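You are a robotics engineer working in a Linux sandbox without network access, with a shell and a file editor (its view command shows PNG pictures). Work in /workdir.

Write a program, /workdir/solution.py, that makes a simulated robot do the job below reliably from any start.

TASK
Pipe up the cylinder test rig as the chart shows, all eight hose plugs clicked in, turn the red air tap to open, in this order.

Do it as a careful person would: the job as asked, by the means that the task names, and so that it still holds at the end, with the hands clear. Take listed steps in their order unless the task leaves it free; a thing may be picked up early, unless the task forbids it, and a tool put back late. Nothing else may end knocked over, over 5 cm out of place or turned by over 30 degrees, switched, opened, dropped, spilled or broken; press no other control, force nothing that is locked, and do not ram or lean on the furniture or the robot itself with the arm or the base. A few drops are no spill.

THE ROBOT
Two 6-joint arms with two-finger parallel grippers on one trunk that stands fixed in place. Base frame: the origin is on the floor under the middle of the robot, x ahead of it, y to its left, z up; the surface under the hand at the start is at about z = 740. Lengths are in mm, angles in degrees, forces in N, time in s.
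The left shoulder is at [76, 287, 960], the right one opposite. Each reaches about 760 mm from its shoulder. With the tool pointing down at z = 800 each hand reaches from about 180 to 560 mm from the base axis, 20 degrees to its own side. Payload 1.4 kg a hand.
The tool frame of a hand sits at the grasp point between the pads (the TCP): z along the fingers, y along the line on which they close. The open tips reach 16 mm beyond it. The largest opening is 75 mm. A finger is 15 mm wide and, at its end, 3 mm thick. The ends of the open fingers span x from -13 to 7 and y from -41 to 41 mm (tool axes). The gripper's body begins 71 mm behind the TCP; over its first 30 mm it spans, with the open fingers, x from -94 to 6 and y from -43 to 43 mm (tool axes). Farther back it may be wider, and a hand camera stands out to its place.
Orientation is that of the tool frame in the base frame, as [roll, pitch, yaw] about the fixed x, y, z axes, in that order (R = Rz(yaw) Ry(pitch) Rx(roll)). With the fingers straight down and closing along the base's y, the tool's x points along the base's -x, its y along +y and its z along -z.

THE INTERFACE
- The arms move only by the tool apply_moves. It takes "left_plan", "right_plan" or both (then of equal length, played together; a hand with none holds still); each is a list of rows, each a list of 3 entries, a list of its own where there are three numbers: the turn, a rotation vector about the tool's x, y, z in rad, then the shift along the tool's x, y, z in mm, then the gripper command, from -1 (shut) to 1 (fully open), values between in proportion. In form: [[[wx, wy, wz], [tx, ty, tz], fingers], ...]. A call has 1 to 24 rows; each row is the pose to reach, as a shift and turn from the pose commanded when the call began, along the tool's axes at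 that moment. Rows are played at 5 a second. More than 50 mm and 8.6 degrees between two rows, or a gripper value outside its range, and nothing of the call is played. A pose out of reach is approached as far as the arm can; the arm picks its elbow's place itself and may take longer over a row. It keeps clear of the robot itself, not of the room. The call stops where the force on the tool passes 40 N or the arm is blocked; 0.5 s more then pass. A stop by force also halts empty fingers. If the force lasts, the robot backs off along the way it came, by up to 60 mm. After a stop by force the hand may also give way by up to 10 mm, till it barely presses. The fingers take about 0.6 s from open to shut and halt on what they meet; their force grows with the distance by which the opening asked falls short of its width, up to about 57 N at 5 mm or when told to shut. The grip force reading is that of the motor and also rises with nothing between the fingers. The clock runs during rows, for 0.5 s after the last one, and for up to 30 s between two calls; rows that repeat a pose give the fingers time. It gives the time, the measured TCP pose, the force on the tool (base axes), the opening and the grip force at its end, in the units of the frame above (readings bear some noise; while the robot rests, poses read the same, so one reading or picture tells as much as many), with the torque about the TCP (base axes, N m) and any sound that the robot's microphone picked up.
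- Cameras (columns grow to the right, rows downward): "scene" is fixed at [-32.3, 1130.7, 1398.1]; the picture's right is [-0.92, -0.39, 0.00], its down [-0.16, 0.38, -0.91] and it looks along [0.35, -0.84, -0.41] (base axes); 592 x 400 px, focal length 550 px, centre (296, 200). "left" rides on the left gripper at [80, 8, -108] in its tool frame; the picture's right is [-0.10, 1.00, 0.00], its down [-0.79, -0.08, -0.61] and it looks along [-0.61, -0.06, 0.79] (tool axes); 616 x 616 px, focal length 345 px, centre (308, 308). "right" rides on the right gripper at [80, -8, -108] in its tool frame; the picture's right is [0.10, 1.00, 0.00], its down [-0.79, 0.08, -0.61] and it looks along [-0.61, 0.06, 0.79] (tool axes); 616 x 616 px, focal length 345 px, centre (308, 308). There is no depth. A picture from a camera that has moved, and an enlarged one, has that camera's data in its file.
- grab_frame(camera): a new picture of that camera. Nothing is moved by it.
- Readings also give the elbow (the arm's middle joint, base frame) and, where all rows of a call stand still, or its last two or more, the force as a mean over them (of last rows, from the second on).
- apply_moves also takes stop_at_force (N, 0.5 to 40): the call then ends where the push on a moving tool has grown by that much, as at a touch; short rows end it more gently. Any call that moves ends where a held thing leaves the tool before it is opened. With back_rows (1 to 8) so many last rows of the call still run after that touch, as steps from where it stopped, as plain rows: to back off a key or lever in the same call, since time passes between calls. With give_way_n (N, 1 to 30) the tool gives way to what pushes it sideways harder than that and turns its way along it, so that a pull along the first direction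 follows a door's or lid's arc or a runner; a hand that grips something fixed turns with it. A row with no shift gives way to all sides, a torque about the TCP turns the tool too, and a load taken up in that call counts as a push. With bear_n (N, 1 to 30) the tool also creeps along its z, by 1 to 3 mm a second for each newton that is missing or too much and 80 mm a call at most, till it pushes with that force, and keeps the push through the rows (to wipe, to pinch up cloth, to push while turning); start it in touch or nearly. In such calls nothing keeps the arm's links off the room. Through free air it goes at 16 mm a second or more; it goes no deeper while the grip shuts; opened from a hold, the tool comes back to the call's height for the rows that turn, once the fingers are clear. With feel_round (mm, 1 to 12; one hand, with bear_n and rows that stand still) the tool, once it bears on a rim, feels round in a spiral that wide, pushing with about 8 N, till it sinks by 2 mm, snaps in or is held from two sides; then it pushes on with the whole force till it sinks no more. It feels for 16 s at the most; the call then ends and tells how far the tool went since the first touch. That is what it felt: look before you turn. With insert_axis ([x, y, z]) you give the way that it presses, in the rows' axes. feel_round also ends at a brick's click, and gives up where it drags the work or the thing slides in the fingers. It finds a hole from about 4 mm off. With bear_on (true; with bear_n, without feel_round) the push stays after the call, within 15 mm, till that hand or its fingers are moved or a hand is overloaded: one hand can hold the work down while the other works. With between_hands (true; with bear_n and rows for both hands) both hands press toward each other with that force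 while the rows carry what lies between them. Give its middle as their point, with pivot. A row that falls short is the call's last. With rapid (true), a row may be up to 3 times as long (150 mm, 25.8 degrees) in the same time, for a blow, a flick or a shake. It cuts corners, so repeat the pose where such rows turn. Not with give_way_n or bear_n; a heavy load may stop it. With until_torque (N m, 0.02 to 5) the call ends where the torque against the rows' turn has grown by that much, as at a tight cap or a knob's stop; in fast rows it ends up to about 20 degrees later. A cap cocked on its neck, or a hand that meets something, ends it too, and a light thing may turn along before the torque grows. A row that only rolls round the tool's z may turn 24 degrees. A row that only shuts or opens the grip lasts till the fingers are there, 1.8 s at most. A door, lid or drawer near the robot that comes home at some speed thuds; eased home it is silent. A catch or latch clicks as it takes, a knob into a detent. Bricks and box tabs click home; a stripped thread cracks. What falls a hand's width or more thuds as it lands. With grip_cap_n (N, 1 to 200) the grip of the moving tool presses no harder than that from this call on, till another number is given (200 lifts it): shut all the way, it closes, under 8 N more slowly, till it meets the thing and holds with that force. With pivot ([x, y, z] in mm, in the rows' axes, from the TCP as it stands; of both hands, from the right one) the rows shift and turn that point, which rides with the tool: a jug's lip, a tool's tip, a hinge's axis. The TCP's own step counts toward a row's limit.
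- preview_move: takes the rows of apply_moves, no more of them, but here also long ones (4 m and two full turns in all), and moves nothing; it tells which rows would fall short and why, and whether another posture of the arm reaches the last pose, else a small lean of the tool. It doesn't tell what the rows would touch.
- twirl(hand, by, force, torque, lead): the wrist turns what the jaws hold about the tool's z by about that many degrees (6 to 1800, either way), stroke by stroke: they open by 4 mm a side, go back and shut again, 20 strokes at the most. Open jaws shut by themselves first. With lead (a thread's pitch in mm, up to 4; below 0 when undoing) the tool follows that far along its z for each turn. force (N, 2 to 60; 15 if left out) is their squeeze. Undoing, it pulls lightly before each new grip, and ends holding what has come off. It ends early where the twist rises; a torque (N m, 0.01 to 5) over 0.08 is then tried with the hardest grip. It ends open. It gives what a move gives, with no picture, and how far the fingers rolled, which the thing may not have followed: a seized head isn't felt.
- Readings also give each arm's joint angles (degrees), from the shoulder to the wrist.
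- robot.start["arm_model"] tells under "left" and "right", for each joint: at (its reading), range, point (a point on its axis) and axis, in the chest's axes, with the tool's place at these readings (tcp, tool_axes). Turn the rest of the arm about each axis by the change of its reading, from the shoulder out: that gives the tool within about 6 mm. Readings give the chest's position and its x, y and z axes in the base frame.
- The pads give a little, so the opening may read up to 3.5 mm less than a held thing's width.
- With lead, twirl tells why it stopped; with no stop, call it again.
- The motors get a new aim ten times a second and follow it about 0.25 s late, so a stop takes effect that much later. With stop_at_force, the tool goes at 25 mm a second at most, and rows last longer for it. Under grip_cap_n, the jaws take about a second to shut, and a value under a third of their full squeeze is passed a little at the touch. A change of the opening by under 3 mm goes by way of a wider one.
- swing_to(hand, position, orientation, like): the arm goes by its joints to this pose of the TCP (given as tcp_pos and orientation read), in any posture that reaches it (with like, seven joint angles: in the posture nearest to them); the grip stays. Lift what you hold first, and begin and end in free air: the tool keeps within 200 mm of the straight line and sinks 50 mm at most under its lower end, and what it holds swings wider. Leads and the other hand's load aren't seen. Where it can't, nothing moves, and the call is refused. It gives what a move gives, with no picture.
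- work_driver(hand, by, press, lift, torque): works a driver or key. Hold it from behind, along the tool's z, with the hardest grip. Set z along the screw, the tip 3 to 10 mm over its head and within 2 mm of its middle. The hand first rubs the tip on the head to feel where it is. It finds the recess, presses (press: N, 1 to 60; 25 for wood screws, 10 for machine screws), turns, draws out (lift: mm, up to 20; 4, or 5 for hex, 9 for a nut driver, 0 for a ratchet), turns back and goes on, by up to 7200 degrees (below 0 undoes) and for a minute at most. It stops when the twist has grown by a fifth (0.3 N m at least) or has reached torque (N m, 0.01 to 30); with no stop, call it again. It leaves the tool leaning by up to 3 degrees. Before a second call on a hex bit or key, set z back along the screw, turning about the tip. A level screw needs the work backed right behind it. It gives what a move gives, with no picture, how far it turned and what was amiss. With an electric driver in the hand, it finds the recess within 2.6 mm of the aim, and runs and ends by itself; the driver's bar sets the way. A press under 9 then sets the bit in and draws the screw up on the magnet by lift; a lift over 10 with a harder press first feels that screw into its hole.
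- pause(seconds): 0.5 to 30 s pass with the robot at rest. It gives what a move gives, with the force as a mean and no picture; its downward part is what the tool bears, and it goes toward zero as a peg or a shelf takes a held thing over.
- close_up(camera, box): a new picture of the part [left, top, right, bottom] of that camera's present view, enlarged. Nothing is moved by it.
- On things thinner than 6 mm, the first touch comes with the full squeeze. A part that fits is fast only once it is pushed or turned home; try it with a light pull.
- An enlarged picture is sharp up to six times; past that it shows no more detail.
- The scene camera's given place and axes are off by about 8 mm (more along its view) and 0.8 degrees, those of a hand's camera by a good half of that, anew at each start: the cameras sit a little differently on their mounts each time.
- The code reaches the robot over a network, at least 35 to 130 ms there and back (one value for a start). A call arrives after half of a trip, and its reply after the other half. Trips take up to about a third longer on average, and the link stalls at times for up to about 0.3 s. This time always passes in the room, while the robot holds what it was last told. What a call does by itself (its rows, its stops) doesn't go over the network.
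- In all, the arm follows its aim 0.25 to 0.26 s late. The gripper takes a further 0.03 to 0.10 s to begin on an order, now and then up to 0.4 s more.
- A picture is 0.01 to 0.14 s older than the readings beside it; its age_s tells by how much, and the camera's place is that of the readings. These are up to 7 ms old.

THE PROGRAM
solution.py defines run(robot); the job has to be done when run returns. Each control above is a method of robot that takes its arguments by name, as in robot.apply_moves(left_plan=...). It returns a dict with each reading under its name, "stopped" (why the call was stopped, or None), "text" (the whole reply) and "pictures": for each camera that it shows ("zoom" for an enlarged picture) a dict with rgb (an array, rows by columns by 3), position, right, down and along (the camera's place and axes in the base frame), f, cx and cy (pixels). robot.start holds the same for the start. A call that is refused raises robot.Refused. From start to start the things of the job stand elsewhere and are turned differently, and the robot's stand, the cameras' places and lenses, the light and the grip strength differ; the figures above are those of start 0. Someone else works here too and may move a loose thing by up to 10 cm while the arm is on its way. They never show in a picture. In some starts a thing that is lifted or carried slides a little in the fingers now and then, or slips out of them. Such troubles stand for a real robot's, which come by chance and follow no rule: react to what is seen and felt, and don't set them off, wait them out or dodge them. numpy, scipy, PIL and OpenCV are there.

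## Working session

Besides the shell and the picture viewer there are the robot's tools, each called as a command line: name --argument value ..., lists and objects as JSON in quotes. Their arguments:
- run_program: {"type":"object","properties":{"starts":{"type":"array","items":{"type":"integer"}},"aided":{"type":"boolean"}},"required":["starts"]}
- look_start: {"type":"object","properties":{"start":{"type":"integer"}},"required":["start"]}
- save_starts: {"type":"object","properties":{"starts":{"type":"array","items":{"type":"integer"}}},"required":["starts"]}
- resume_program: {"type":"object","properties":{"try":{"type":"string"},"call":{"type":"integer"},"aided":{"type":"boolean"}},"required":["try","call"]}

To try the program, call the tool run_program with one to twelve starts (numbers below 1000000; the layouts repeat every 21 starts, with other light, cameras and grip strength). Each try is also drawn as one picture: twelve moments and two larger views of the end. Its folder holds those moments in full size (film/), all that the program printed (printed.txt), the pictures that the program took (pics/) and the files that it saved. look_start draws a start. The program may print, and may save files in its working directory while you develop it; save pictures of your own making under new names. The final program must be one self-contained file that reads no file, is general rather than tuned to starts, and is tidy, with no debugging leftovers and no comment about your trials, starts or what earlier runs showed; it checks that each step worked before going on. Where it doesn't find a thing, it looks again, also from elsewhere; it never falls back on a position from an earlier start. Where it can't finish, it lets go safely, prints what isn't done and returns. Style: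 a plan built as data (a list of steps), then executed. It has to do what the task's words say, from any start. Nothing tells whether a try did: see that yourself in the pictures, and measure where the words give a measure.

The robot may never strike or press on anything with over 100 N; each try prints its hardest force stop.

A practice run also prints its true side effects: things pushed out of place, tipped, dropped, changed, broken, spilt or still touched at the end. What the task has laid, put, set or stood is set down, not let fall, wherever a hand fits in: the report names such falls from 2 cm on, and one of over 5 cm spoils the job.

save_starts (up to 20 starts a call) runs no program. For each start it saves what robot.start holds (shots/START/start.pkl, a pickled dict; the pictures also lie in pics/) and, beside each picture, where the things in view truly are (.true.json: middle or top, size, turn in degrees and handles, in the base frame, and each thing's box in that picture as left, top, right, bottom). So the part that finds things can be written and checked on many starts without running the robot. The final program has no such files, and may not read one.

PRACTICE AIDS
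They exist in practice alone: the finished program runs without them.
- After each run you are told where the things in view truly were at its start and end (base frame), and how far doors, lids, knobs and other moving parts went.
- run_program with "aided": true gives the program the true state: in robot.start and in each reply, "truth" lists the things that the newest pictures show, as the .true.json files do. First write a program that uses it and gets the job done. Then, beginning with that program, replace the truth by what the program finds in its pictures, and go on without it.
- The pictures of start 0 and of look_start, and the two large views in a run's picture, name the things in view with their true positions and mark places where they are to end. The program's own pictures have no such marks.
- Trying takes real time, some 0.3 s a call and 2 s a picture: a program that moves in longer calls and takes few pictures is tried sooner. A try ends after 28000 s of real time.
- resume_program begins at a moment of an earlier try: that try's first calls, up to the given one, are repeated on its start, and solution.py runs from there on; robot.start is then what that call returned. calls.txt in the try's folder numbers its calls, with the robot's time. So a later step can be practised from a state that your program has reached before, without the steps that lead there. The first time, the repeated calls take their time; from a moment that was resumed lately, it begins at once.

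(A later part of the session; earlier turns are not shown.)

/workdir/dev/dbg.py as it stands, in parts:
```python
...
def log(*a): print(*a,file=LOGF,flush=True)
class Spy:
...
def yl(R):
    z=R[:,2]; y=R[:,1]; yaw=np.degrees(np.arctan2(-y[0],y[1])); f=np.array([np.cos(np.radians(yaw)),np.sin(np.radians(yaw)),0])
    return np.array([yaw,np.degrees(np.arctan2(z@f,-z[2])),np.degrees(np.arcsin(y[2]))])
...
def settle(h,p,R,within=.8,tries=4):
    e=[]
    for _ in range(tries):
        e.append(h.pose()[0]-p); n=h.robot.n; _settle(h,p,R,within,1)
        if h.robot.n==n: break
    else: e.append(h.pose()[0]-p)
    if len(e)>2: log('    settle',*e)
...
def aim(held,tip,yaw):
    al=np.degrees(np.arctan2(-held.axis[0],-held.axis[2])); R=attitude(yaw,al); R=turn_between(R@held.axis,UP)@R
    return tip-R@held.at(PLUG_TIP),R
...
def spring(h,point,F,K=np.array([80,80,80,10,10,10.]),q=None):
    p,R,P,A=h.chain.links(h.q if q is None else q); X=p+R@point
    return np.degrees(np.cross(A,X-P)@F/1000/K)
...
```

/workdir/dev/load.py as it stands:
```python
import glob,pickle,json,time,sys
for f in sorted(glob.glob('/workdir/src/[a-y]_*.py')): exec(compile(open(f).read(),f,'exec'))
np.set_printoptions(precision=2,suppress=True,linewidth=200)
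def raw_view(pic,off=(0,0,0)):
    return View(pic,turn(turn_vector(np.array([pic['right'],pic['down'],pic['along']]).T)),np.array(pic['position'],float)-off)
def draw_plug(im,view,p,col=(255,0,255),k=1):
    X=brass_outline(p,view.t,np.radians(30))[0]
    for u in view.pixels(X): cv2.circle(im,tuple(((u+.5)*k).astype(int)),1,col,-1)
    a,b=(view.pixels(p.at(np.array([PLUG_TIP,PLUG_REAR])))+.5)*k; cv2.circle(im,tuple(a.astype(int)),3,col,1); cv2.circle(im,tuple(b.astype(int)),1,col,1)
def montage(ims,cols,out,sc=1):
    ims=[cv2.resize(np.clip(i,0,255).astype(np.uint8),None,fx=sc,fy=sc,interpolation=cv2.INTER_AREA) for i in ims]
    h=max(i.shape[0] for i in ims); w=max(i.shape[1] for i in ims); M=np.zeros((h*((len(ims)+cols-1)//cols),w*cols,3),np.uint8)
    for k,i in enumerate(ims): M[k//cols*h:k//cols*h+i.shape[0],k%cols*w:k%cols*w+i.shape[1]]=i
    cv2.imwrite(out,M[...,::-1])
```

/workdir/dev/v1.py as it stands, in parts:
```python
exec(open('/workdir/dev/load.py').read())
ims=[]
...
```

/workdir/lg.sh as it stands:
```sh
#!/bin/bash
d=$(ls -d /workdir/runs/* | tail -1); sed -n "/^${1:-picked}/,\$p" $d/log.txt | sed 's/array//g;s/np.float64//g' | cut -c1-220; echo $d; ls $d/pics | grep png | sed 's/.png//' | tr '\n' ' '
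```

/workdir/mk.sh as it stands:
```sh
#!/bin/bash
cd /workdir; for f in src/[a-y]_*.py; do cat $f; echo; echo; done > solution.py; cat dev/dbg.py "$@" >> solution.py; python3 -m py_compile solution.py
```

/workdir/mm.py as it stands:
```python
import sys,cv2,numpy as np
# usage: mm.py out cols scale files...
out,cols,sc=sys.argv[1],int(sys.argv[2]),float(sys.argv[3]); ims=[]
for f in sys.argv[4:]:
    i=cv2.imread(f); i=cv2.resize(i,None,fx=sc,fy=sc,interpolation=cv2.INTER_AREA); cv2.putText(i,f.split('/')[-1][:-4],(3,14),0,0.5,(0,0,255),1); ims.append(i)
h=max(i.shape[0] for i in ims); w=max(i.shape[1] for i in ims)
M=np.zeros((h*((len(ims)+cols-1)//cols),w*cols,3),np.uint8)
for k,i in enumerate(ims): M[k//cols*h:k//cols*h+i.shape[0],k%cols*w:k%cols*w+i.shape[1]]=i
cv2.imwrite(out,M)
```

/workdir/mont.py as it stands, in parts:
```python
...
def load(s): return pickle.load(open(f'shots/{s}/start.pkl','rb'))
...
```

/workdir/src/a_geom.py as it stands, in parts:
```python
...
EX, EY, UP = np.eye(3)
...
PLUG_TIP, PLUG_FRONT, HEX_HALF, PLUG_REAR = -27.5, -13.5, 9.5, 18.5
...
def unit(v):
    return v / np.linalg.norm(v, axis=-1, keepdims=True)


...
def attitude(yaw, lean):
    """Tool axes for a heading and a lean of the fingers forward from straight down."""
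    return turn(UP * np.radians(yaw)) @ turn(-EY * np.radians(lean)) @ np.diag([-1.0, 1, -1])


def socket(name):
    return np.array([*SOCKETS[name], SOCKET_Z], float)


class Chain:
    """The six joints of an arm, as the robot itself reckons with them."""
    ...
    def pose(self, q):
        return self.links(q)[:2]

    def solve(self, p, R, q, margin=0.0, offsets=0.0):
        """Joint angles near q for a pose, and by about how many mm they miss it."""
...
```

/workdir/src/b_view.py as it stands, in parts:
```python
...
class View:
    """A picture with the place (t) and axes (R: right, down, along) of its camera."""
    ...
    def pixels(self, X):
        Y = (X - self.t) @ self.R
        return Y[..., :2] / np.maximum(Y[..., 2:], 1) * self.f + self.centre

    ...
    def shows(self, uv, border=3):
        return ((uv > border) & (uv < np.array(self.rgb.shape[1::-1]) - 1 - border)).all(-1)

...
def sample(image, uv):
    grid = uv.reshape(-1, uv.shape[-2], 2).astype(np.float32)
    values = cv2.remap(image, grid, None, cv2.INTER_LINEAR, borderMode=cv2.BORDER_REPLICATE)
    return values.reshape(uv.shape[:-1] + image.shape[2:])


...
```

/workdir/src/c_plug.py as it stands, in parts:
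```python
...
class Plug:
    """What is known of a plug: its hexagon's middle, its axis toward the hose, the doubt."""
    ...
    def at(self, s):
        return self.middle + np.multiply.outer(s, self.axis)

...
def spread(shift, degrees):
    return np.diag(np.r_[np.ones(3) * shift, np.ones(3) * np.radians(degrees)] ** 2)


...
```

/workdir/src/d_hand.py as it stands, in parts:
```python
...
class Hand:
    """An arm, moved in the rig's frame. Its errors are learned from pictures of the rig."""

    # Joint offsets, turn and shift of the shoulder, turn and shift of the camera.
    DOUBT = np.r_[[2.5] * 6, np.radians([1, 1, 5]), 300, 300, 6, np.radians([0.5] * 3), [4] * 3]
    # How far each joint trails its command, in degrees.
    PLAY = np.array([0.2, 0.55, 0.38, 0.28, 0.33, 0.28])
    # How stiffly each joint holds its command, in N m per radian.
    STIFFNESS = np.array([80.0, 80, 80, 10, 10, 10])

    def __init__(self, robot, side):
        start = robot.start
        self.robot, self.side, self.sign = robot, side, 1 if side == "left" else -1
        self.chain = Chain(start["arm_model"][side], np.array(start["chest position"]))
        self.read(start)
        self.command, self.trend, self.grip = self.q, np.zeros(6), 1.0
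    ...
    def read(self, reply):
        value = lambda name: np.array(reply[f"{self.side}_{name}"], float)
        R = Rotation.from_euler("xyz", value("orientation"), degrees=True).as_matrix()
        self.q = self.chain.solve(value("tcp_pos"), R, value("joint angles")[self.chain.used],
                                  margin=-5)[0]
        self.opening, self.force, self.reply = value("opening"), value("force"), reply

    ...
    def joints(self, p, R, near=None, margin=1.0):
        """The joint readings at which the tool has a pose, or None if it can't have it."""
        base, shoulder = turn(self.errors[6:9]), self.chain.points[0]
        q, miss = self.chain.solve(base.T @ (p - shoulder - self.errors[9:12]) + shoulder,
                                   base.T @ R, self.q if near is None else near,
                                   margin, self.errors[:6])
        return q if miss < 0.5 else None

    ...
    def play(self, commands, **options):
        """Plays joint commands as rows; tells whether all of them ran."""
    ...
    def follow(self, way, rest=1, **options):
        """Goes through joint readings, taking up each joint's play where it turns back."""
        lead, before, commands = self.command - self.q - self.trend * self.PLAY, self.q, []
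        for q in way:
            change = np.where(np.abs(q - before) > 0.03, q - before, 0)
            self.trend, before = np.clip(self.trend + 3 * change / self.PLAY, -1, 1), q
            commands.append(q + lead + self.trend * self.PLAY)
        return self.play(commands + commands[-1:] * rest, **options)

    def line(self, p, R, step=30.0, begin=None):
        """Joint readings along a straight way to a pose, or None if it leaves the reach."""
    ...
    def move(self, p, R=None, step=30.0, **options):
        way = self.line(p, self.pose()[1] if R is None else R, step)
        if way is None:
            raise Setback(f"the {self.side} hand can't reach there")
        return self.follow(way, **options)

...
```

```bash
cd /workdir && ./lg.sh
```

```text
picked [-4.2 -0.1 11.  63.   1.1]
lifted [-4.1 -0.6 10.8 63.3 -0.2]
#22 t32 carry l [-99.2 271.6 943.1] [-64.8  62.8  -0.4] F [ 2.9 -0.7 -0.1] op 12.8 err [ 0.1  1.  -1.6] [0.4 0.4 0.2]
    settle [-1.3 -0.6  1.3] [ 0.7  0.8 -0.3] [ 0.7 -0.6 -0.3] [-1.1 -0.1 -2. ] [-0.1  0.4  0.2]
#27 t37 hov l [-79.4 241.1 864.9] [-65.   63.3  -0.1] F [-0.5 -0.7 -4. ] op 12.8 err [-0.1  0.4  0.2] [ 0.1 -0.   0. ]
  agree 154 prior [-4.1 -0.6 10.8] fit [(([-0.5, -0.7, 12. ]), (64.9), 0.92, 0.61)]
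   [-74. 233. 855.]y26t1 [-114.  205.  796.]y29t12 model [-74.6 230.5 858.2]
#32 t40 hov l [-80.4 238.7 830.3] [-65.   63.2  -0.4] F [-0.2 -0.4  0.9] op 12.8 err [-0.5  0.6 -0.6] [0.1 0.2 0. ]
  agree 56 prior [-0.3  1.  10.4] fit [(([ 0.4, -0.6, 10.6]), (63.2), 0.96, 0.65)]
   [-76. 230. 822.]y26t1 [-114.  205.  773.]y28t12 model [-75.6 230.6 821.3]
  enter [ 0.4  0.9 -4.4] [-1.2 -0.8  4.3] [-64.9  63.    0.4]
  F 10 [ -0.5   1.9 -10.4] [ 1.5 -2.7  9. ] [-64.8  62.3   0.5]
   # 38 apply_moves   {'heard': 'snap'}
  F 16 [ -2.2   2.2 -17.9] [ 1.7 -0.4 14.2] [-64.7  62.   -0.1]
  rest [  0.9   1.  -13.4] [-0.7 -1.  -1.3]
  pull 5 [  1.4   0.4 -12.2] [ 1.7 -0.3 -4.6]
  pull 10 [  1.8  -0.1 -11.2] [-0.6  0.6 -8.5]
  rest [  0.6   0.9 -13.4] [ 0.4 -1.2 -1.3]
inserted True [-75. 230. 806.]y26t1 [-114.  205.  773.]y28t12
released [-75. 230. 806.]y26t1 [-114.  205.  773.]y28t12
#48 t57 go l [-178.1  229.6  856.4] [-29.8  35.5   0.1] F [1.3 0.7 0.5] op 32.0 err [ 0.1 -1.2  3.3] [-0.1 -0.5  0.2]
  P2 agree 235 [(([-114.4,  205.5,  771.8]), ([-18.6,  -8.5,  97.9]), 0.77, 0.89), (([-101. ,  235.1,  773.4]), ([11.7, -2.6, 99.3]), 0.67, 0.25)] [-75. 230. 806.]y26t1 [-114.  205.  773.]y28t12
#51 t60 go l [-169.3  202.5  826.3] [-5.2 44.7 -0. ] F [0.2 0.2 2.3] op 32.0 err [-0.7  0.3 -2. ] [ 0.   0.3 -0.2]
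  P2 agree 109 [] [-75. 230. 806.]y26t1 [-114.  205.  773.]y28t12
    settle [-2.2  1.2 -0. ] [ 2.1 -0.8  1. ] [-0.5  0.4 -0.7]
    settle [ 1.  -2.   0.8] [-1.1  2.3 -0.9] [ 1.5 -1.6 -0.3] [-2.3  1.4  0.1] [ 2.4 -0.6  1.9]
#62 t70 at P2 l [-121.3  205.1  779.4] [-4.5 60.7  5.9] F [-1.9 -0.6  1.6] op 34.0 err [ 2.4 -0.6  1.9] [ 0.  -0.2 -0. ]
[-75. 230. 806.]y26t1 [-110.  203.  773.]y35t9
shut 13.2 [-75. 230. 806.]y26t1 [-109.  203.  773.]y22t7
#69 t76 hov l [ -5.2 175.5 866.9] [-0.1 50.1 -0.2] F [-4.3  1.6 -0.2] op 13.2 err [ 0.2  0.5 -0.9] [-0.2  0.1 -0.1]
  agree 158 prior [-0.1  0.   6.9] fit [(([-1.4, -0. ,  7.8]), (50.5), 0.67, 0.48)]
   [-74. 230. 806.]y26t2 [  4. 173. 858.]y27t5 model [  0.3 174.9 857.9]
    settle [ 1.8 -1.3  3.4] [ 0.7  1.6 -0.6] [-0.7 -1.3 -0.9] [-0.2  0.7 -1.2] [0.3 0.7 0.1]
#77 t82 hov l [ -8.7 177.6 830.8] [ 0.2 50.2  0.2] F [-1.1  0.8 -1.7] op 13.2 err [0.3 0.7 0.1] [ 0.2 -0.   0.2]
  agree 162 prior [-2.6 -1.9  9.6] fit []
   [-74. 230. 806.]y26t2 [  1. 177. 821.]y28t5 model [  0.2 175.8 821.9]
  enter [-0.1 -0.9 -4.4] [ 0.4 -0.9  4.8] [ 0.  50.4 -0.5]
  F 10 [ -2.1  -1.2 -10.3] [0.3 0.3 9. ] [-0.2 49.7 -0.4]
  F 16 [ -4.7  -2.  -14.9] [-3.2  1.  17.2] [-0.4 49.2 -0.4]
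   # 84 apply_moves STOP: stopped in row 3 (left hand): the arm was blocked; the commanded pose is now the measured one {'heard': 'snap'}
  F 21 [ -0.2  -2.5 -13.5] [-2.4  1.7  4.5] [-0.1 51.  -0.2]
  rest [  0.4  -0.8 -13.3] [-2.9  0.8  1.1]
  pull 5 [  1.6  -0.4 -11.6] [-3.1  0.3 -1.4]
  pull 10 [ 2.8 -0.2 -9.8] [-2.6  0.3 -5.6]
  rest [  0.2  -1.2 -13.2] [-4.3  0.1  4.1]
inserted True [-74. 230. 806.]y26t2 [  2. 175. 807.]y28t6
released [-74. 230. 806.]y26t2 [ -1. 175. 807.]y32t3
#94 t102 go l [-173.7  401.4  944.6] [-1.2 -1.   2.2] F [-5.5 -2.  -1.8] op 32.0 err [ 6.3  1.4 -5.4] [ 2.2  1.  -1.2]
#97 t104 go l [-170.5  455.9  863.1] [ -9.1 -26.9   0.5] F [-4.3 -0.7  0.3] op 36.8 err [-2.9  1.8  4.1] [ 0.5 -0.2 -0.1]
picked [-2.8  0.6 10.7 62.7  0.1]
lifted [-2.   0.8 12.2 63.1  0.2]
#105 t116 carry l [-202.9  331.4  951.5] [-10.8  62.3  -0.6] F [0.7 0.7 1.5] op 12.8 err [-1.2  0.1  0.2] [-0.7  0.9 -0.8]
    settle [-3.4  2.8  2. ] [-1.   0.1 -1.1] [1.4 0.6 1. ] [ 0.5 -1.9  1.5] [-1.2  0.2 -1.2]
#113 t125 hov l [-87.2 144.5 866.1] [-25.4  63.1   0.2] F [-1.  -0.5  1.4] op 12.8 err [-1.2  0.2 -1.2] [-0.  -0.1 -0.4]
  agree 139 prior [-2.   0.8 12.2] fit [(([-0.6, -0.9, 12.7]), (63.8), 0.86, 0.48)]
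   [-79. 140. 857.]y65t1 [-95.  87. 788.]y68t12 model [-76.2 140.1 857.8]
    settle [-1.9  2.2 -0. ] [ 0.3 -2.   1.5] [ 1.   2.7 -1.6] [-0.3 -3.   0.2] [ 0.2  1.  -0.1]
#121 t131 hov l [-83.  145.3 831. ] [-25.   62.9   0.2] F [ 1.5 -1.  -2.7] op 12.8 err [ 0.2  1.  -0.1] [-0.   0.1  0. ]
  agree 48 prior [-0.1 -0.5 10.3] fit [(([ 0.9, -0.3, 10.4]), (63.6), 0.91, 0.52)]
   [-75. 140. 821.]y65t1 [-92.  91. 773.]y68t11 model [-74.8 141.  821.9]
  enter [-1.6 -1.3 -3.8] [ 1.7 -1.6  1.4] [-25.2  63.   -0. ]
  F 10 [ -3.3  -1.1 -10.3] [ 3.2 -2.3  7.2] [-25.3  62.2  -0. ]
   # 127 apply_moves STOP: stopped in row 3 (left hand): the arm was blocked; the commanded pose is now the measured one {'heard': 'snap'}
  F 16 [ -0.8  -1.5 -12.2] [0.2 0.6 1.9] [-25.8  63.4   0.5]
  rest [ -0.   -0.1 -12.5] [-2.8  1.5  4. ]
  pull 5 [  1.3   0.  -10.7] [-3.1  2.2 -1.4]
   # 130 apply_moves STOP: stopped in row 4 (left hand): the arm was blocked; the commanded pose is now the measured one {}
  pull 10 [  0.3   0.1 -11.9] [-0.8 -0.6  0.7]
  rest [  1.    0.5 -11.5] [-1.9  0.8  1.5]
inserted True [-75. 140. 807.]y66t1 [-92.  91. 773.]y68t11
released [-75. 140. 807.]y66t1 [-92.  91. 773.]y68t11
/workdir/runs/012_start0
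000_left 000_right 000_scene 003_left 006_left 008_left 011_left 013_left 015_left 016_zoom 024_left 034_left 035_zoom 036_left 039_left 040_zoom 041_left 055_left 056_zoom 058_left 059_zoom 062_left 063_zoom 074_left 078_zoom 080_zoom 082_left 083_zoom 085_left 092_left 093_zoom 094_left 108_left 112_zoom 113_left 121_left 128_zoom 134_left 135_zoom 136_left 143_left 144_zoom 145_left 158_left 159_zoom 160_left 
```

```bash
cd /workdir; P=runs/012_start0/pics; python3 mm.py view/a.png 4 0.6 $P/056_zoom.png $P/059_zoom.png $P/063_zoom.png $P/083_zoom.png $P/112_zoom.png $P/113_left.png $P/128_zoom.png $P/135_zoom.png $P/159_zoom.png $P/160_left.png $P/093_zoom.png $P/143_left.png
```

```text
(no output)
```

View /workdir/view/a.png

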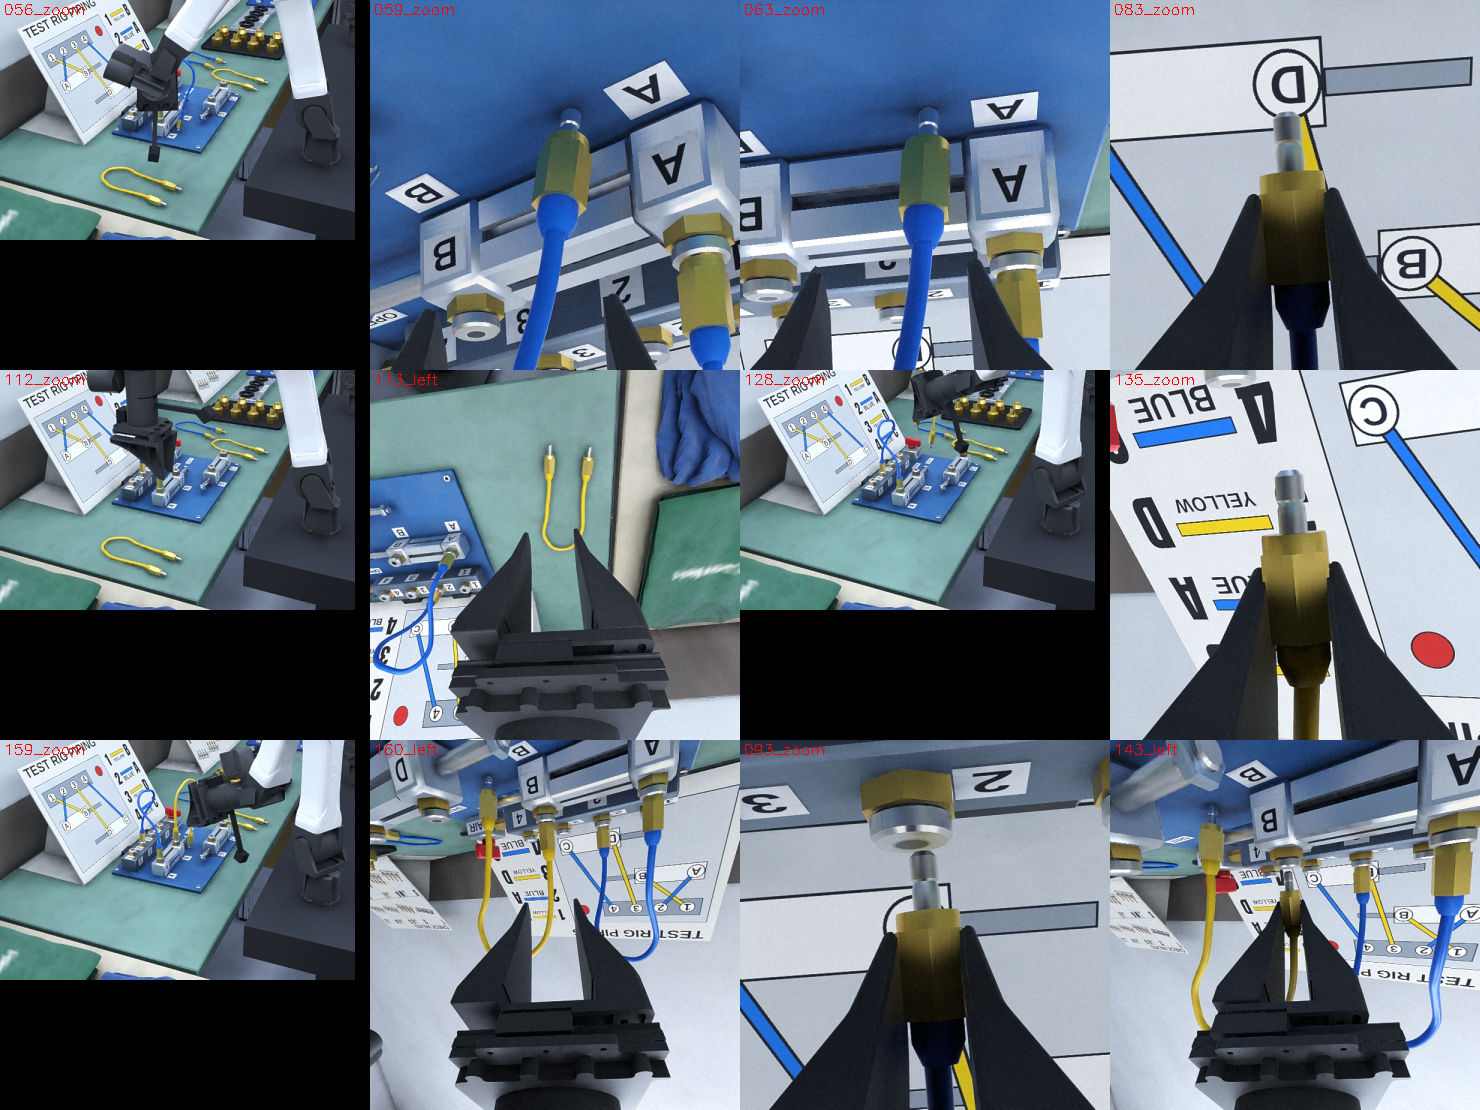

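```bash
cd /workdir && sed -n '118,128p' runs/012_start0/calls.txt | tr '\n' ';'; cat >> dev/dbg.py <<'E'
def revive(robot,run,side,start):
    S=pickle.load(open(f'/workdir/shots/{start}/start.pkl','rb')); now=robot.start; robot.start=S
    h=Hand(robot,side); h.errors,h.mount,h.sightings,h.fingertips,h.gains=pickle.load(open(f'/workdir/runs/{run}/cal.pkl','rb'))
    h.grip=-1.; h.read(robot.pause(seconds=.5)); h.command=h.q; return h
E
cat > dev/e9.py <<'E'
def run(robot):
    robot=Spy(robot); h=revive(robot,'012_start0','left',0); off=np.array([519,-55,0.])
    a=np.radians(63); held=Plug('yellow',np.array([0.3,-.4,10.4]),-np.array([np.sin(a),0,np.cos(a)]),spread(1,1)); tip=held.at(PLUG_TIP)
    p,R=h.pose(); h.move(p+[0,0,25],R); rng=np.random.default_rng(0); D=[]; c0=h.command.copy()
    for k in range(45):
        c=c0+rng.normal(size=6)*h.PLAY*(1.5 if k%3==0 else 0) if k%3==0 else h.command+rng.normal(size=6)*h.PLAY*.7
        h.play([c]*(2 if k<35 else 6)); D.append((c,h.q))
    pickle.dump(D,open('d.pkl','wb'))
    w=aim(held,socket('B')+[0,0,4],-25); h.move(*w,step=5); h.settle(*w)
    def where(): p,R=h.pose(); return p+R@tip-socket('B')
    p,R=h.pose(); top=where()[2]; lead=h.command-h.q-h.trend*h.PLAY; q0=h.q
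    def target(depth): q=h.joints(p-UP*(top+depth),R); return q+lead+np.clip(3*(q-q0),-h.PLAY,h.PLAY)
    h.play([target(-1),target(1),target(3),target(4)+h.spring(tip,-2*UP)]+[target(4)+h.spring(tip,-4*UP)]*2); log('picked enter',where(),h.force)
    for F in (6,8,10,11,12,13,14,16,18,20):
        c=target(-where()[2]+1)+h.spring(tip,-F*UP); ok=h.play([c,c]); log('  F',F,where(),h.force,'lead',c-h.q,np.linalg.norm(h.chain.pose(c)[0]-h.chain.pose(h.q)[0]).round())
        if not ok or h.reply.get('heard'): break
    if not h.reply.get('heard'):
        h.play([h.command]*10,bear_n=20,insert_axis=(-held.axis).tolist()); log('bear',where(),h.force,yl(h.pose()[1]))
    c0=target(13); h.play([c0]*2)
    for F in (4,6,8,10,12,16):
        c=c0+h.spring(tip,F*UP); ok=h.play([c,c]); log('  pull',F,where(),h.force,'lead',c-h.q,np.linalg.norm(h.chain.pose(c)[0]-h.chain.pose(h.q)[0]).round())
        if not ok: break
E
./mk.sh dev/e9.py
```

```text
118 128.0 s apply_moves;119 129.0 s apply_moves;120 129.9 s apply_moves;121 130.9 s apply_moves;122 131.0 s grab_frame;123 131.0 s close_up;124 131.3 s grab_frame;125 133.1 s apply_moves;126 134.3 s apply_moves;127 136.0 s apply_moves;128 137.1 s apply_moves;
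```

resume_program --try "012_start0" --call 121 --aided true

```text
start 0: the program ran to its end; ended at 201 s after 61 calls; force stops 0; side effects: tr plug is still touched; picture: runs/013_start0/film.png
truly, at the start (base frame, mm): yellow air hose middle [432.0, 359.0, 744.0]; yellow hose plug middle [346.0, 400.0, 748.0], turned 81.0 degrees; yellow hose plug middle [337.0, 347.0, 748.0], turned 81.0 degrees; blue air hose middle [396.0, 261.0, 744.0]; blue hose plug middle [305.0, 291.0, 748.0], turned 88.0 degrees; blue hose plug middle [303.0, 237.0, 748.0], turned 88.0 degrees; yellow air hose middle [396.0, -195.0, 744.0]; yellow hose plug middle [318.0, -139.0, 748.0], turned 71.0 degrees; yellow hose plug middle [300.0, -190.0, 748.0], turned 71.0 degrees; blue air hose middle [554.0, -289.0, 744.0]; blue hose plug middle [477.0, -233.0, 748.0], turned 71.0 degrees; blue hose plug middle [459.0, -284.0, 748.0], turned 70.0 degrees; red air tap middle [516.0, -55.0, 796.0], turned to 0.0 degrees (shut 0.0, open -90.0); valve bonnet middle [331.0, -422.0, 767.0], turned 90.0 degrees; valve bonnet middle [394.0, -420.0, 767.0], turned 85.0 degrees
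truly, at the end (base frame, mm): yellow air hose middle [434.0, 41.0, 878.0]; yellow hose plug middle [444.0, 85.0, 806.0], turned 65.0 degrees; yellow hose plug middle [428.0, 38.0, 773.0], turned 69.0 degrees; blue air hose middle [484.0, 147.0, 892.0]; blue hose plug middle [445.0, 175.0, 806.0], turned 26.0 degrees; blue hose plug middle [518.0, 120.0, 807.0], turned 32.0 degrees; yellow air hose middle [396.0, -195.0, 744.0]; yellow hose plug middle [318.0, -139.0, 748.0], turned 71.0 degrees; yellow hose plug middle [300.0, -190.0, 748.0], turned 71.0 degrees; blue air hose middle [554.0, -289.0, 744.0]; blue hose plug middle [477.0, -233.0, 748.0], turned 71.0 degrees; blue hose plug middle [459.0, -284.0, 748.0], turned 70.0 degrees; red air tap middle [516.0, -55.0, 796.0], turned to 0.0 degrees (shut 0.0, open -90.0); piping chart middle [679.0, 63.0, 873.0], turned -92.0 degrees; valve bonnet middle [331.0, -422.0, 767.0], turned 90.0 degrees; valve bonnet middle [394.0, -420.0, 767.0], turned 85.0 degrees
truly, parts that move: red air tap turns from 0 (shut) to -90 (open) degrees: 0 at the start, 0 to 0 on the way, 0 at the end
```

```bash
cd /workdir && ./lg.sh
```

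```text
picked enter [-0.9 -0.8 -5.2] [0.1 0.5 5.9]
  F 6 [-1.6 -1.1 -8.3] [ 1.2 -0.3  6.6] lead [ 0.1  2.5  1.5  5.9 -0.5 -0.5] 56.0
  F 8 [ -1.8  -0.5 -10.2] [-1.6  0.5  9.4] lead [ 0.2  3.5  1.9  7.9 -0.4 -0.6] 73.0
  F 10 [ -3.   -1.1 -12.6] [-1.8  0.9 10.9] lead [ 0.1  4.   2.1 10.4 -0.5 -0.7] 89.0
  F 11 [ -3.9  -1.2 -14. ] [-1.6  1.3 12.7] lead [-0.   4.7  2.1 11.3 -0.7 -0.7] 98.0
   # 56 apply_moves   {'heard': 'snap'}
  F 12 [ -4.5  -1.4 -18.2] [-0.5  0.3 12.6] lead [-0.   4.6  2.6 12.1 -0.6 -0.8] 104.0
  pull 4 [  0.9  -0.8 -11.8] [-1.3  1.  -2.1] lead [ 0.1 -0.4 -0.8 -4.5 -0.5 -0.2] 28.0
  pull 6 [  1.3  -1.  -10.8] [-0.4  2.2 -3.8] lead [ 0.1 -0.8 -1.2 -6.9 -0.4 -0.1] 45.0
  pull 8 [  2.5  -0.2 -10.3] [-1.2  1.7 -4.4] lead [ 0.2 -1.4 -1.6 -9.  -0.3  0. ] 62.0
   # 61 apply_moves STOP: stopped in row 2 (left hand): the arm was blocked; the commanded pose is now the measured one {}
  pull 10 [  0.5  -0.4 -12.8] [-0.5 -0.9  1.2] lead [  0.2  -2.1  -1.9 -12.2  -0.   -0.1] 82.0
/workdir/runs/013_start0ls: cannot access '/workdir/runs/013_start0/pics': No such file or directory
```

```bash
cd /workdir && python3 - <<'E'
import pickle,numpy as np
from scipy.optimize import least_squares
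np.set_printoptions(precision=2,suppress=True,linewidth=200)
D=pickle.load(open('runs/013_start0/d.pkl','rb')); c=np.array([d[0] for d in D]); q=np.array([d[1] for d in D])
for j in range(6):
    def sim(x):
        f,s,k=x; out=[]
        for i in range(1,len(c)):
            e=c[i,j]-s-q[i-1,j]; out.append(q[i-1,j]+np.sign(e)*max(abs(e)-f,0)*(1-k)+k*e)
        return np.array(out)-q[1:,j]
    r=min((least_squares(sim,[f,0,.1]) for f in(.1,.3,.6)),key=lambda r:r.cost); print(j,'f,sag,creep',r.x,'rms',r.fun.std().round(3))
for j in (0,1,3):
    e=c[1:,j]-q[:-1,j]; o=np.argsort(e); print(j,'e ',e[o][::2]); print('  dq',np.diff(q[:,j])[o][::2])
E
```

```text
0 f,sag,creep [ 0.57 -0.08  0.42] rms 0.081
1 f,sag,creep [0.64 0.42 0.1 ] rms 0.082
2 f,sag,creep [ 0.37 -0.16  0.15] rms 0.086
3 f,sag,creep [ 0.89 -0.56  0.4 ] rms 0.232
4 f,sag,creep [ 0.36 -0.91  0.48] rms 0.126
5 f,sag,creep [ 0.44 -0.31  0.35] rms 0.093
0 e  [-0.69 -0.52 -0.44 -0.37 -0.31 -0.28 -0.22 -0.19 -0.16 -0.14 -0.13 -0.05 -0.01 -0.    0.01  0.03  0.05  0.12  0.17  0.21  0.24  0.43]
  dq [-0.31 -0.2  -0.22  0.05 -0.16 -0.1  -0.05 -0.16 -0.09  0.03 -0.02 -0.07  0.13  0.1   0.12 -0.01  0.17  0.04  0.15  0.04  0.13  0.2 ]
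1 e  [-0.78 -0.52 -0.34 -0.31 -0.19 -0.06  0.01  0.11  0.14  0.23  0.34  0.48  0.54  0.55  0.73  0.75  0.82  0.93  0.97  1.14  1.27  1.62]
  dq [-0.46 -0.22 -0.3  -0.29 -0.03 -0.12 -0.09 -0.12 -0.1  -0.05 -0.01  0.02  0.11 -0.11  0.09 -0.01  0.04  0.01 -0.06  0.16  0.31  0.74]
3 e  [-2.42 -1.2  -1.18 -1.02 -0.95 -0.93 -0.9  -0.8  -0.69 -0.57 -0.5  -0.48 -0.37 -0.33 -0.31 -0.27 -0.25 -0.18 -0.11 -0.06 -0.03  0.64]
  dq [-1.33 -0.25  0.03 -0.1  -0.01 -0.18 -0.3  -0.05 -0.14  0.03  0.1   0.2   0.69  0.19 -0.19  0.01  0.16  0.41 -0.12  0.35  0.05  1.15]
```

```bash
cd /workdir && python3 - <<'E'
s=open('src/d_hand.py').read()
s=s.replace("""    # How far each joint trails its command, in degrees.
    PLAY = np.array([0.2, 0.55, 0.38, 0.28, 0.33, 0.28])
""","""    # How far each joint trails its command, and over how long a way that builds up (degrees).
    PLAY = np.array([0.22, 0.55, 0.35, 0.35, 0.3, 0.28])
    ONSET = np.array([0.22, 0.14, 0.12, 0.4, 0.35, 0.25])
""").replace("self.trend + 3 * change / self.PLAY","self.trend + change / self.ONSET")
open('src/d_hand.py','w').write(s)
E
cat > dev/v2.py <<'E'
exec(open('/workdir/dev/load.py').read())
ims=[]
for colour,pic,g,R,t,m,a in pickle.load(open('runs/012_start0/rec.pkl','rb'))[0::2]+pickle.load(open('runs/012_start0/rec.pkl','rb'))[1:2]:
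    v=View(pic,R,t); m=m*[1,0,1]+[0,-.6,0]; side=unit(np.cross(a,t-m)); k=14
    w,s=np.meshgrid(np.arange(-12*k,12*k)/k,np.arange(-32*k,26*k)/k)
    im=np.clip(255*(sample(pic['rgb'].astype(np.float32),v.pixels(m+s[...,None]*a+w[...,None]*side))/255)**.55,0,255).astype(np.uint8).copy()
    for y in range(-30,26,5):
        cv2.line(im,(0,(y+32)*k),(30,(y+32)*k),(255,0,0),1); cv2.putText(im,str(y),(32,(y+32)*k+4),0,.4,(255,0,0))
        for x in range(-10,11,5): cv2.circle(im,((x+12)*k,(y+32)*k),1,(255,0,255),-1)
    ims.append(im)
montage(ims,4,'view/a.png')
E
python3 dev/v2.py
```

```text
(no output)
```

View /workdir/view/a.png

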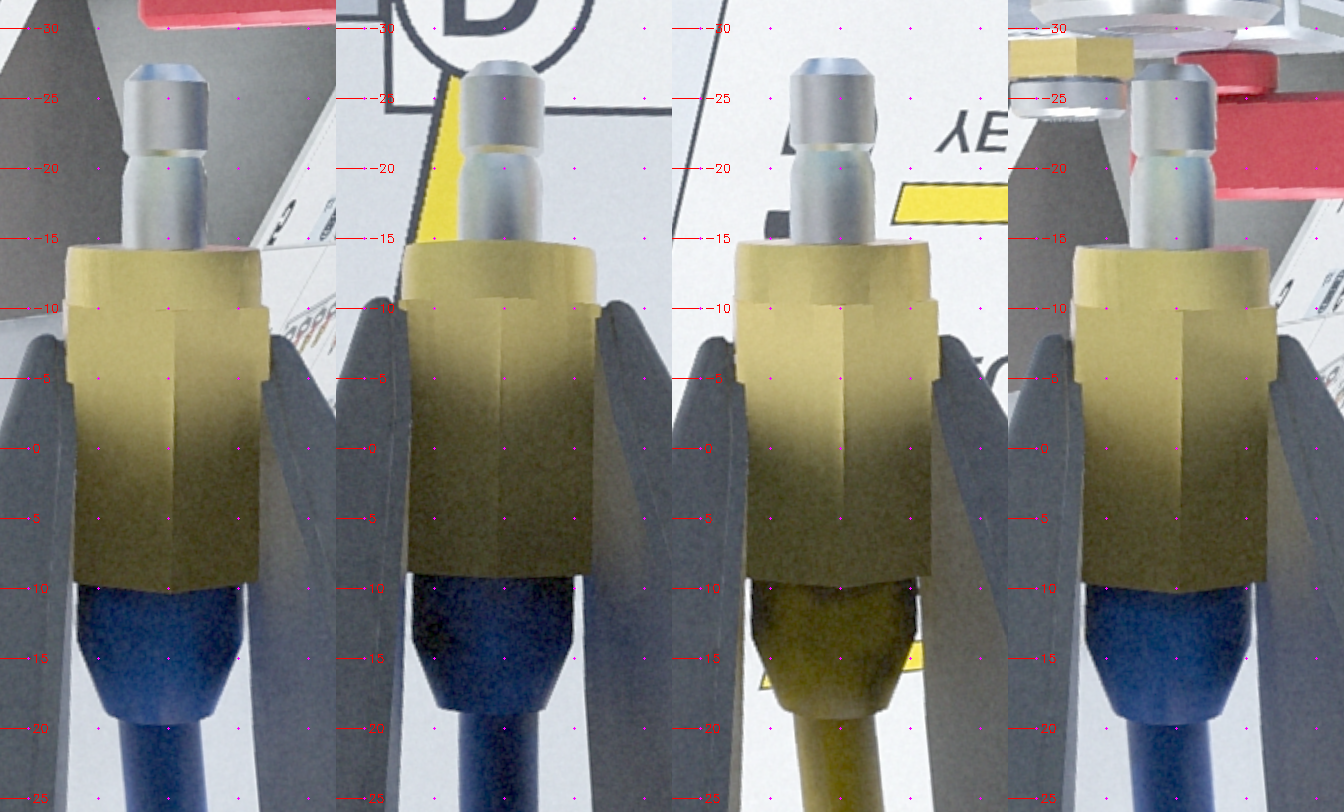

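```bash
cd /workdir && cat > dev/v3.py <<'E'
exec(open('/workdir/dev/load.py').read())
ims=[]
def rect(v,o,ax,ay,hx,hy,k,st):
    w,s=np.meshgrid(np.arange(-hx*k,hx*k)/k,np.arange(-hy*k,hy*k)/k)
    im=np.clip(sample(v.rgb.astype(np.float32),v.pixels(o+w[...,None]*ax+s[...,None]*ay)),0,255).astype(np.uint8).copy()
    for y in range(-hy,hy,st):
        for x in range(-hx,hx,st): cv2.circle(im,(int((x+hx)*k),int((y+hy)*k)),1+(x==0 or y==0),(0,255,0),-1)
    return im
P,V=pickle.load(open('dev/ba1.pkl','rb'))
W=[View(v['cam'][0],v['cam'][1],v['cam'][2]-[519,-55,-2]) for v in V if v['n']>.6*v['v']]
T=np.array([0,0,800.]); W2=[v for v in W if v.shows(v.pixels(T),40) and (v.pixels(T)[1]<250 or v.f>400)]
for d,ax,ay in ((-EY,EX,-UP),(-EX,-EY,-UP),(UP,-EY,-EX)):
    v=max(W2,key=lambda v:abs(unit(v.t-T)@d)**4*v.f/np.linalg.norm(v.t-T)); print(unit(v.t-T),v.f); ims.append(rect(v,T,ax,ay,40,40,5,10))
C=np.array([-60,110,750.]); v=max([v for v in W if v.f<400 and v.n>0] if 0 else [v for v in W if v.f<400],key=lambda v:unit(v.t-C)[2]-abs(v.pixels(C)[1]-150)/500); ims.append(rect(v,np.array([-50,100,750.]),-EY,-EX,200,200,1,50))
montage(ims,4,'view/a.png')
S=pickle.load(open('shots/0/start.pkl','rb'))
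print([t for f in glob.glob('shots/*/pics/*.true.json') for t in json.load(open(f))['things'] if 'chart' in t['name']][:2])
for side,sg in(('right',-1),('left',1)):
  K=Chain(S['arm_model'][side],np.array(S['chest position']))
  for tx,ty in((469,-55),(469,-155),(519,-55),(519,-155),(569,-5),(569,-205)):
    out=[]
    for yaw in range(-120,121,30):
        ok=[l for l in range(-30,66,5) if K.solve(np.array([tx,ty,806.]),attitude(yaw,l),np.array([sg*20,20,85,50,90,0.]),2)[1]<.5]
        out.append(f'{yaw}:{min(ok)}..{max(ok)}' if ok else f'{yaw}:-')
    print(side[0],tx,ty,' '.join(out))
E
python3 dev/v3.py
```

```text
[-0.43  0.89  0.16] 345.2
[-0.96  0.14  0.22] 345.2
[-0.48 -0.34  0.81] 966.4
[{'name': 'piping chart', 'centre': [641.0, 90.0, 873.0], 'size': [420.0, 193.0, 265.0], 'yaw': -91.0, 'tilt': 0, 'foot_top_z': [740.0, 1005.0], 'box': [58, 0, 301, 241]}, {'name': 'piping chart', 'centre': [641.0, 90.0, 873.0], 'size': [420.0, 193.0, 265.0], 'yaw': -91.0, 'tilt': 0, 'foot_top_z': [740.0, 1005.0], 'box': [272, 329, 560, 575]}]
r 469 -55 -120:- -90:-30..-5 -60:-30..55 -30:-10..65 0:0..65 30:0..65 60:0..65 90:-10..65 120:-30..55
r 469 -155 -120:- -90:-30..25 -60:-30..65 -30:-15..65 0:-10..65 30:-10..65 60:-15..65 90:-30..65 120:-30..40
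r 519 -55 -120:- -90:-30..5 -60:-10..40 -30:10..65 0:10..65 30:10..65 60:10..65 90:10..65 120:-20..25
r 519 -155 -120:- -90:-30..30 -60:-20..65 -30:-5..65 0:0..65 30:0..65 60:0..65 90:-15..65 120:-30..35
r 569 -5 -120:- -90:-30..-25 -60:- -30:40..65 0:30..65 30:25..65 60:30..65 90:40..65 120:-
r 569 -205 -120:- -90:-30..15 -60:5..65 -30:10..65 0:10..65 30:10..65 60:10..65 90:0..65 120:-30..15
l 469 -55 -120:35..55 -90:15..65 -60:15..65 -30:15..65 0:15..65 30:20..65 60:-30..-15 90:- 120:-
l 469 -155 -120:- -90:40..65 -60:35..65 -30:35..65 0:40..65 30:- 60:- 90:- 120:-
l 519 -55 -120:- -90:35..65 -60:25..65 -30:25..65 0:30..65 30:50..65 60:- 90:- 120:-
l 519 -155 -120:- -90:55..65 -60:40..65 -30:40..65 0:55..65 30:- 60:- 90:- 120:-
l 569 -5 -120:- -90:45..65 -60:30..65 -30:30..65 0:30..65 30:45..65 60:- 90:-30..-25 120:-
l 569 -205 -120:- -90:- -60:65..65 -30:60..65 0:- 30:- 60:- 90:- 120:-
```

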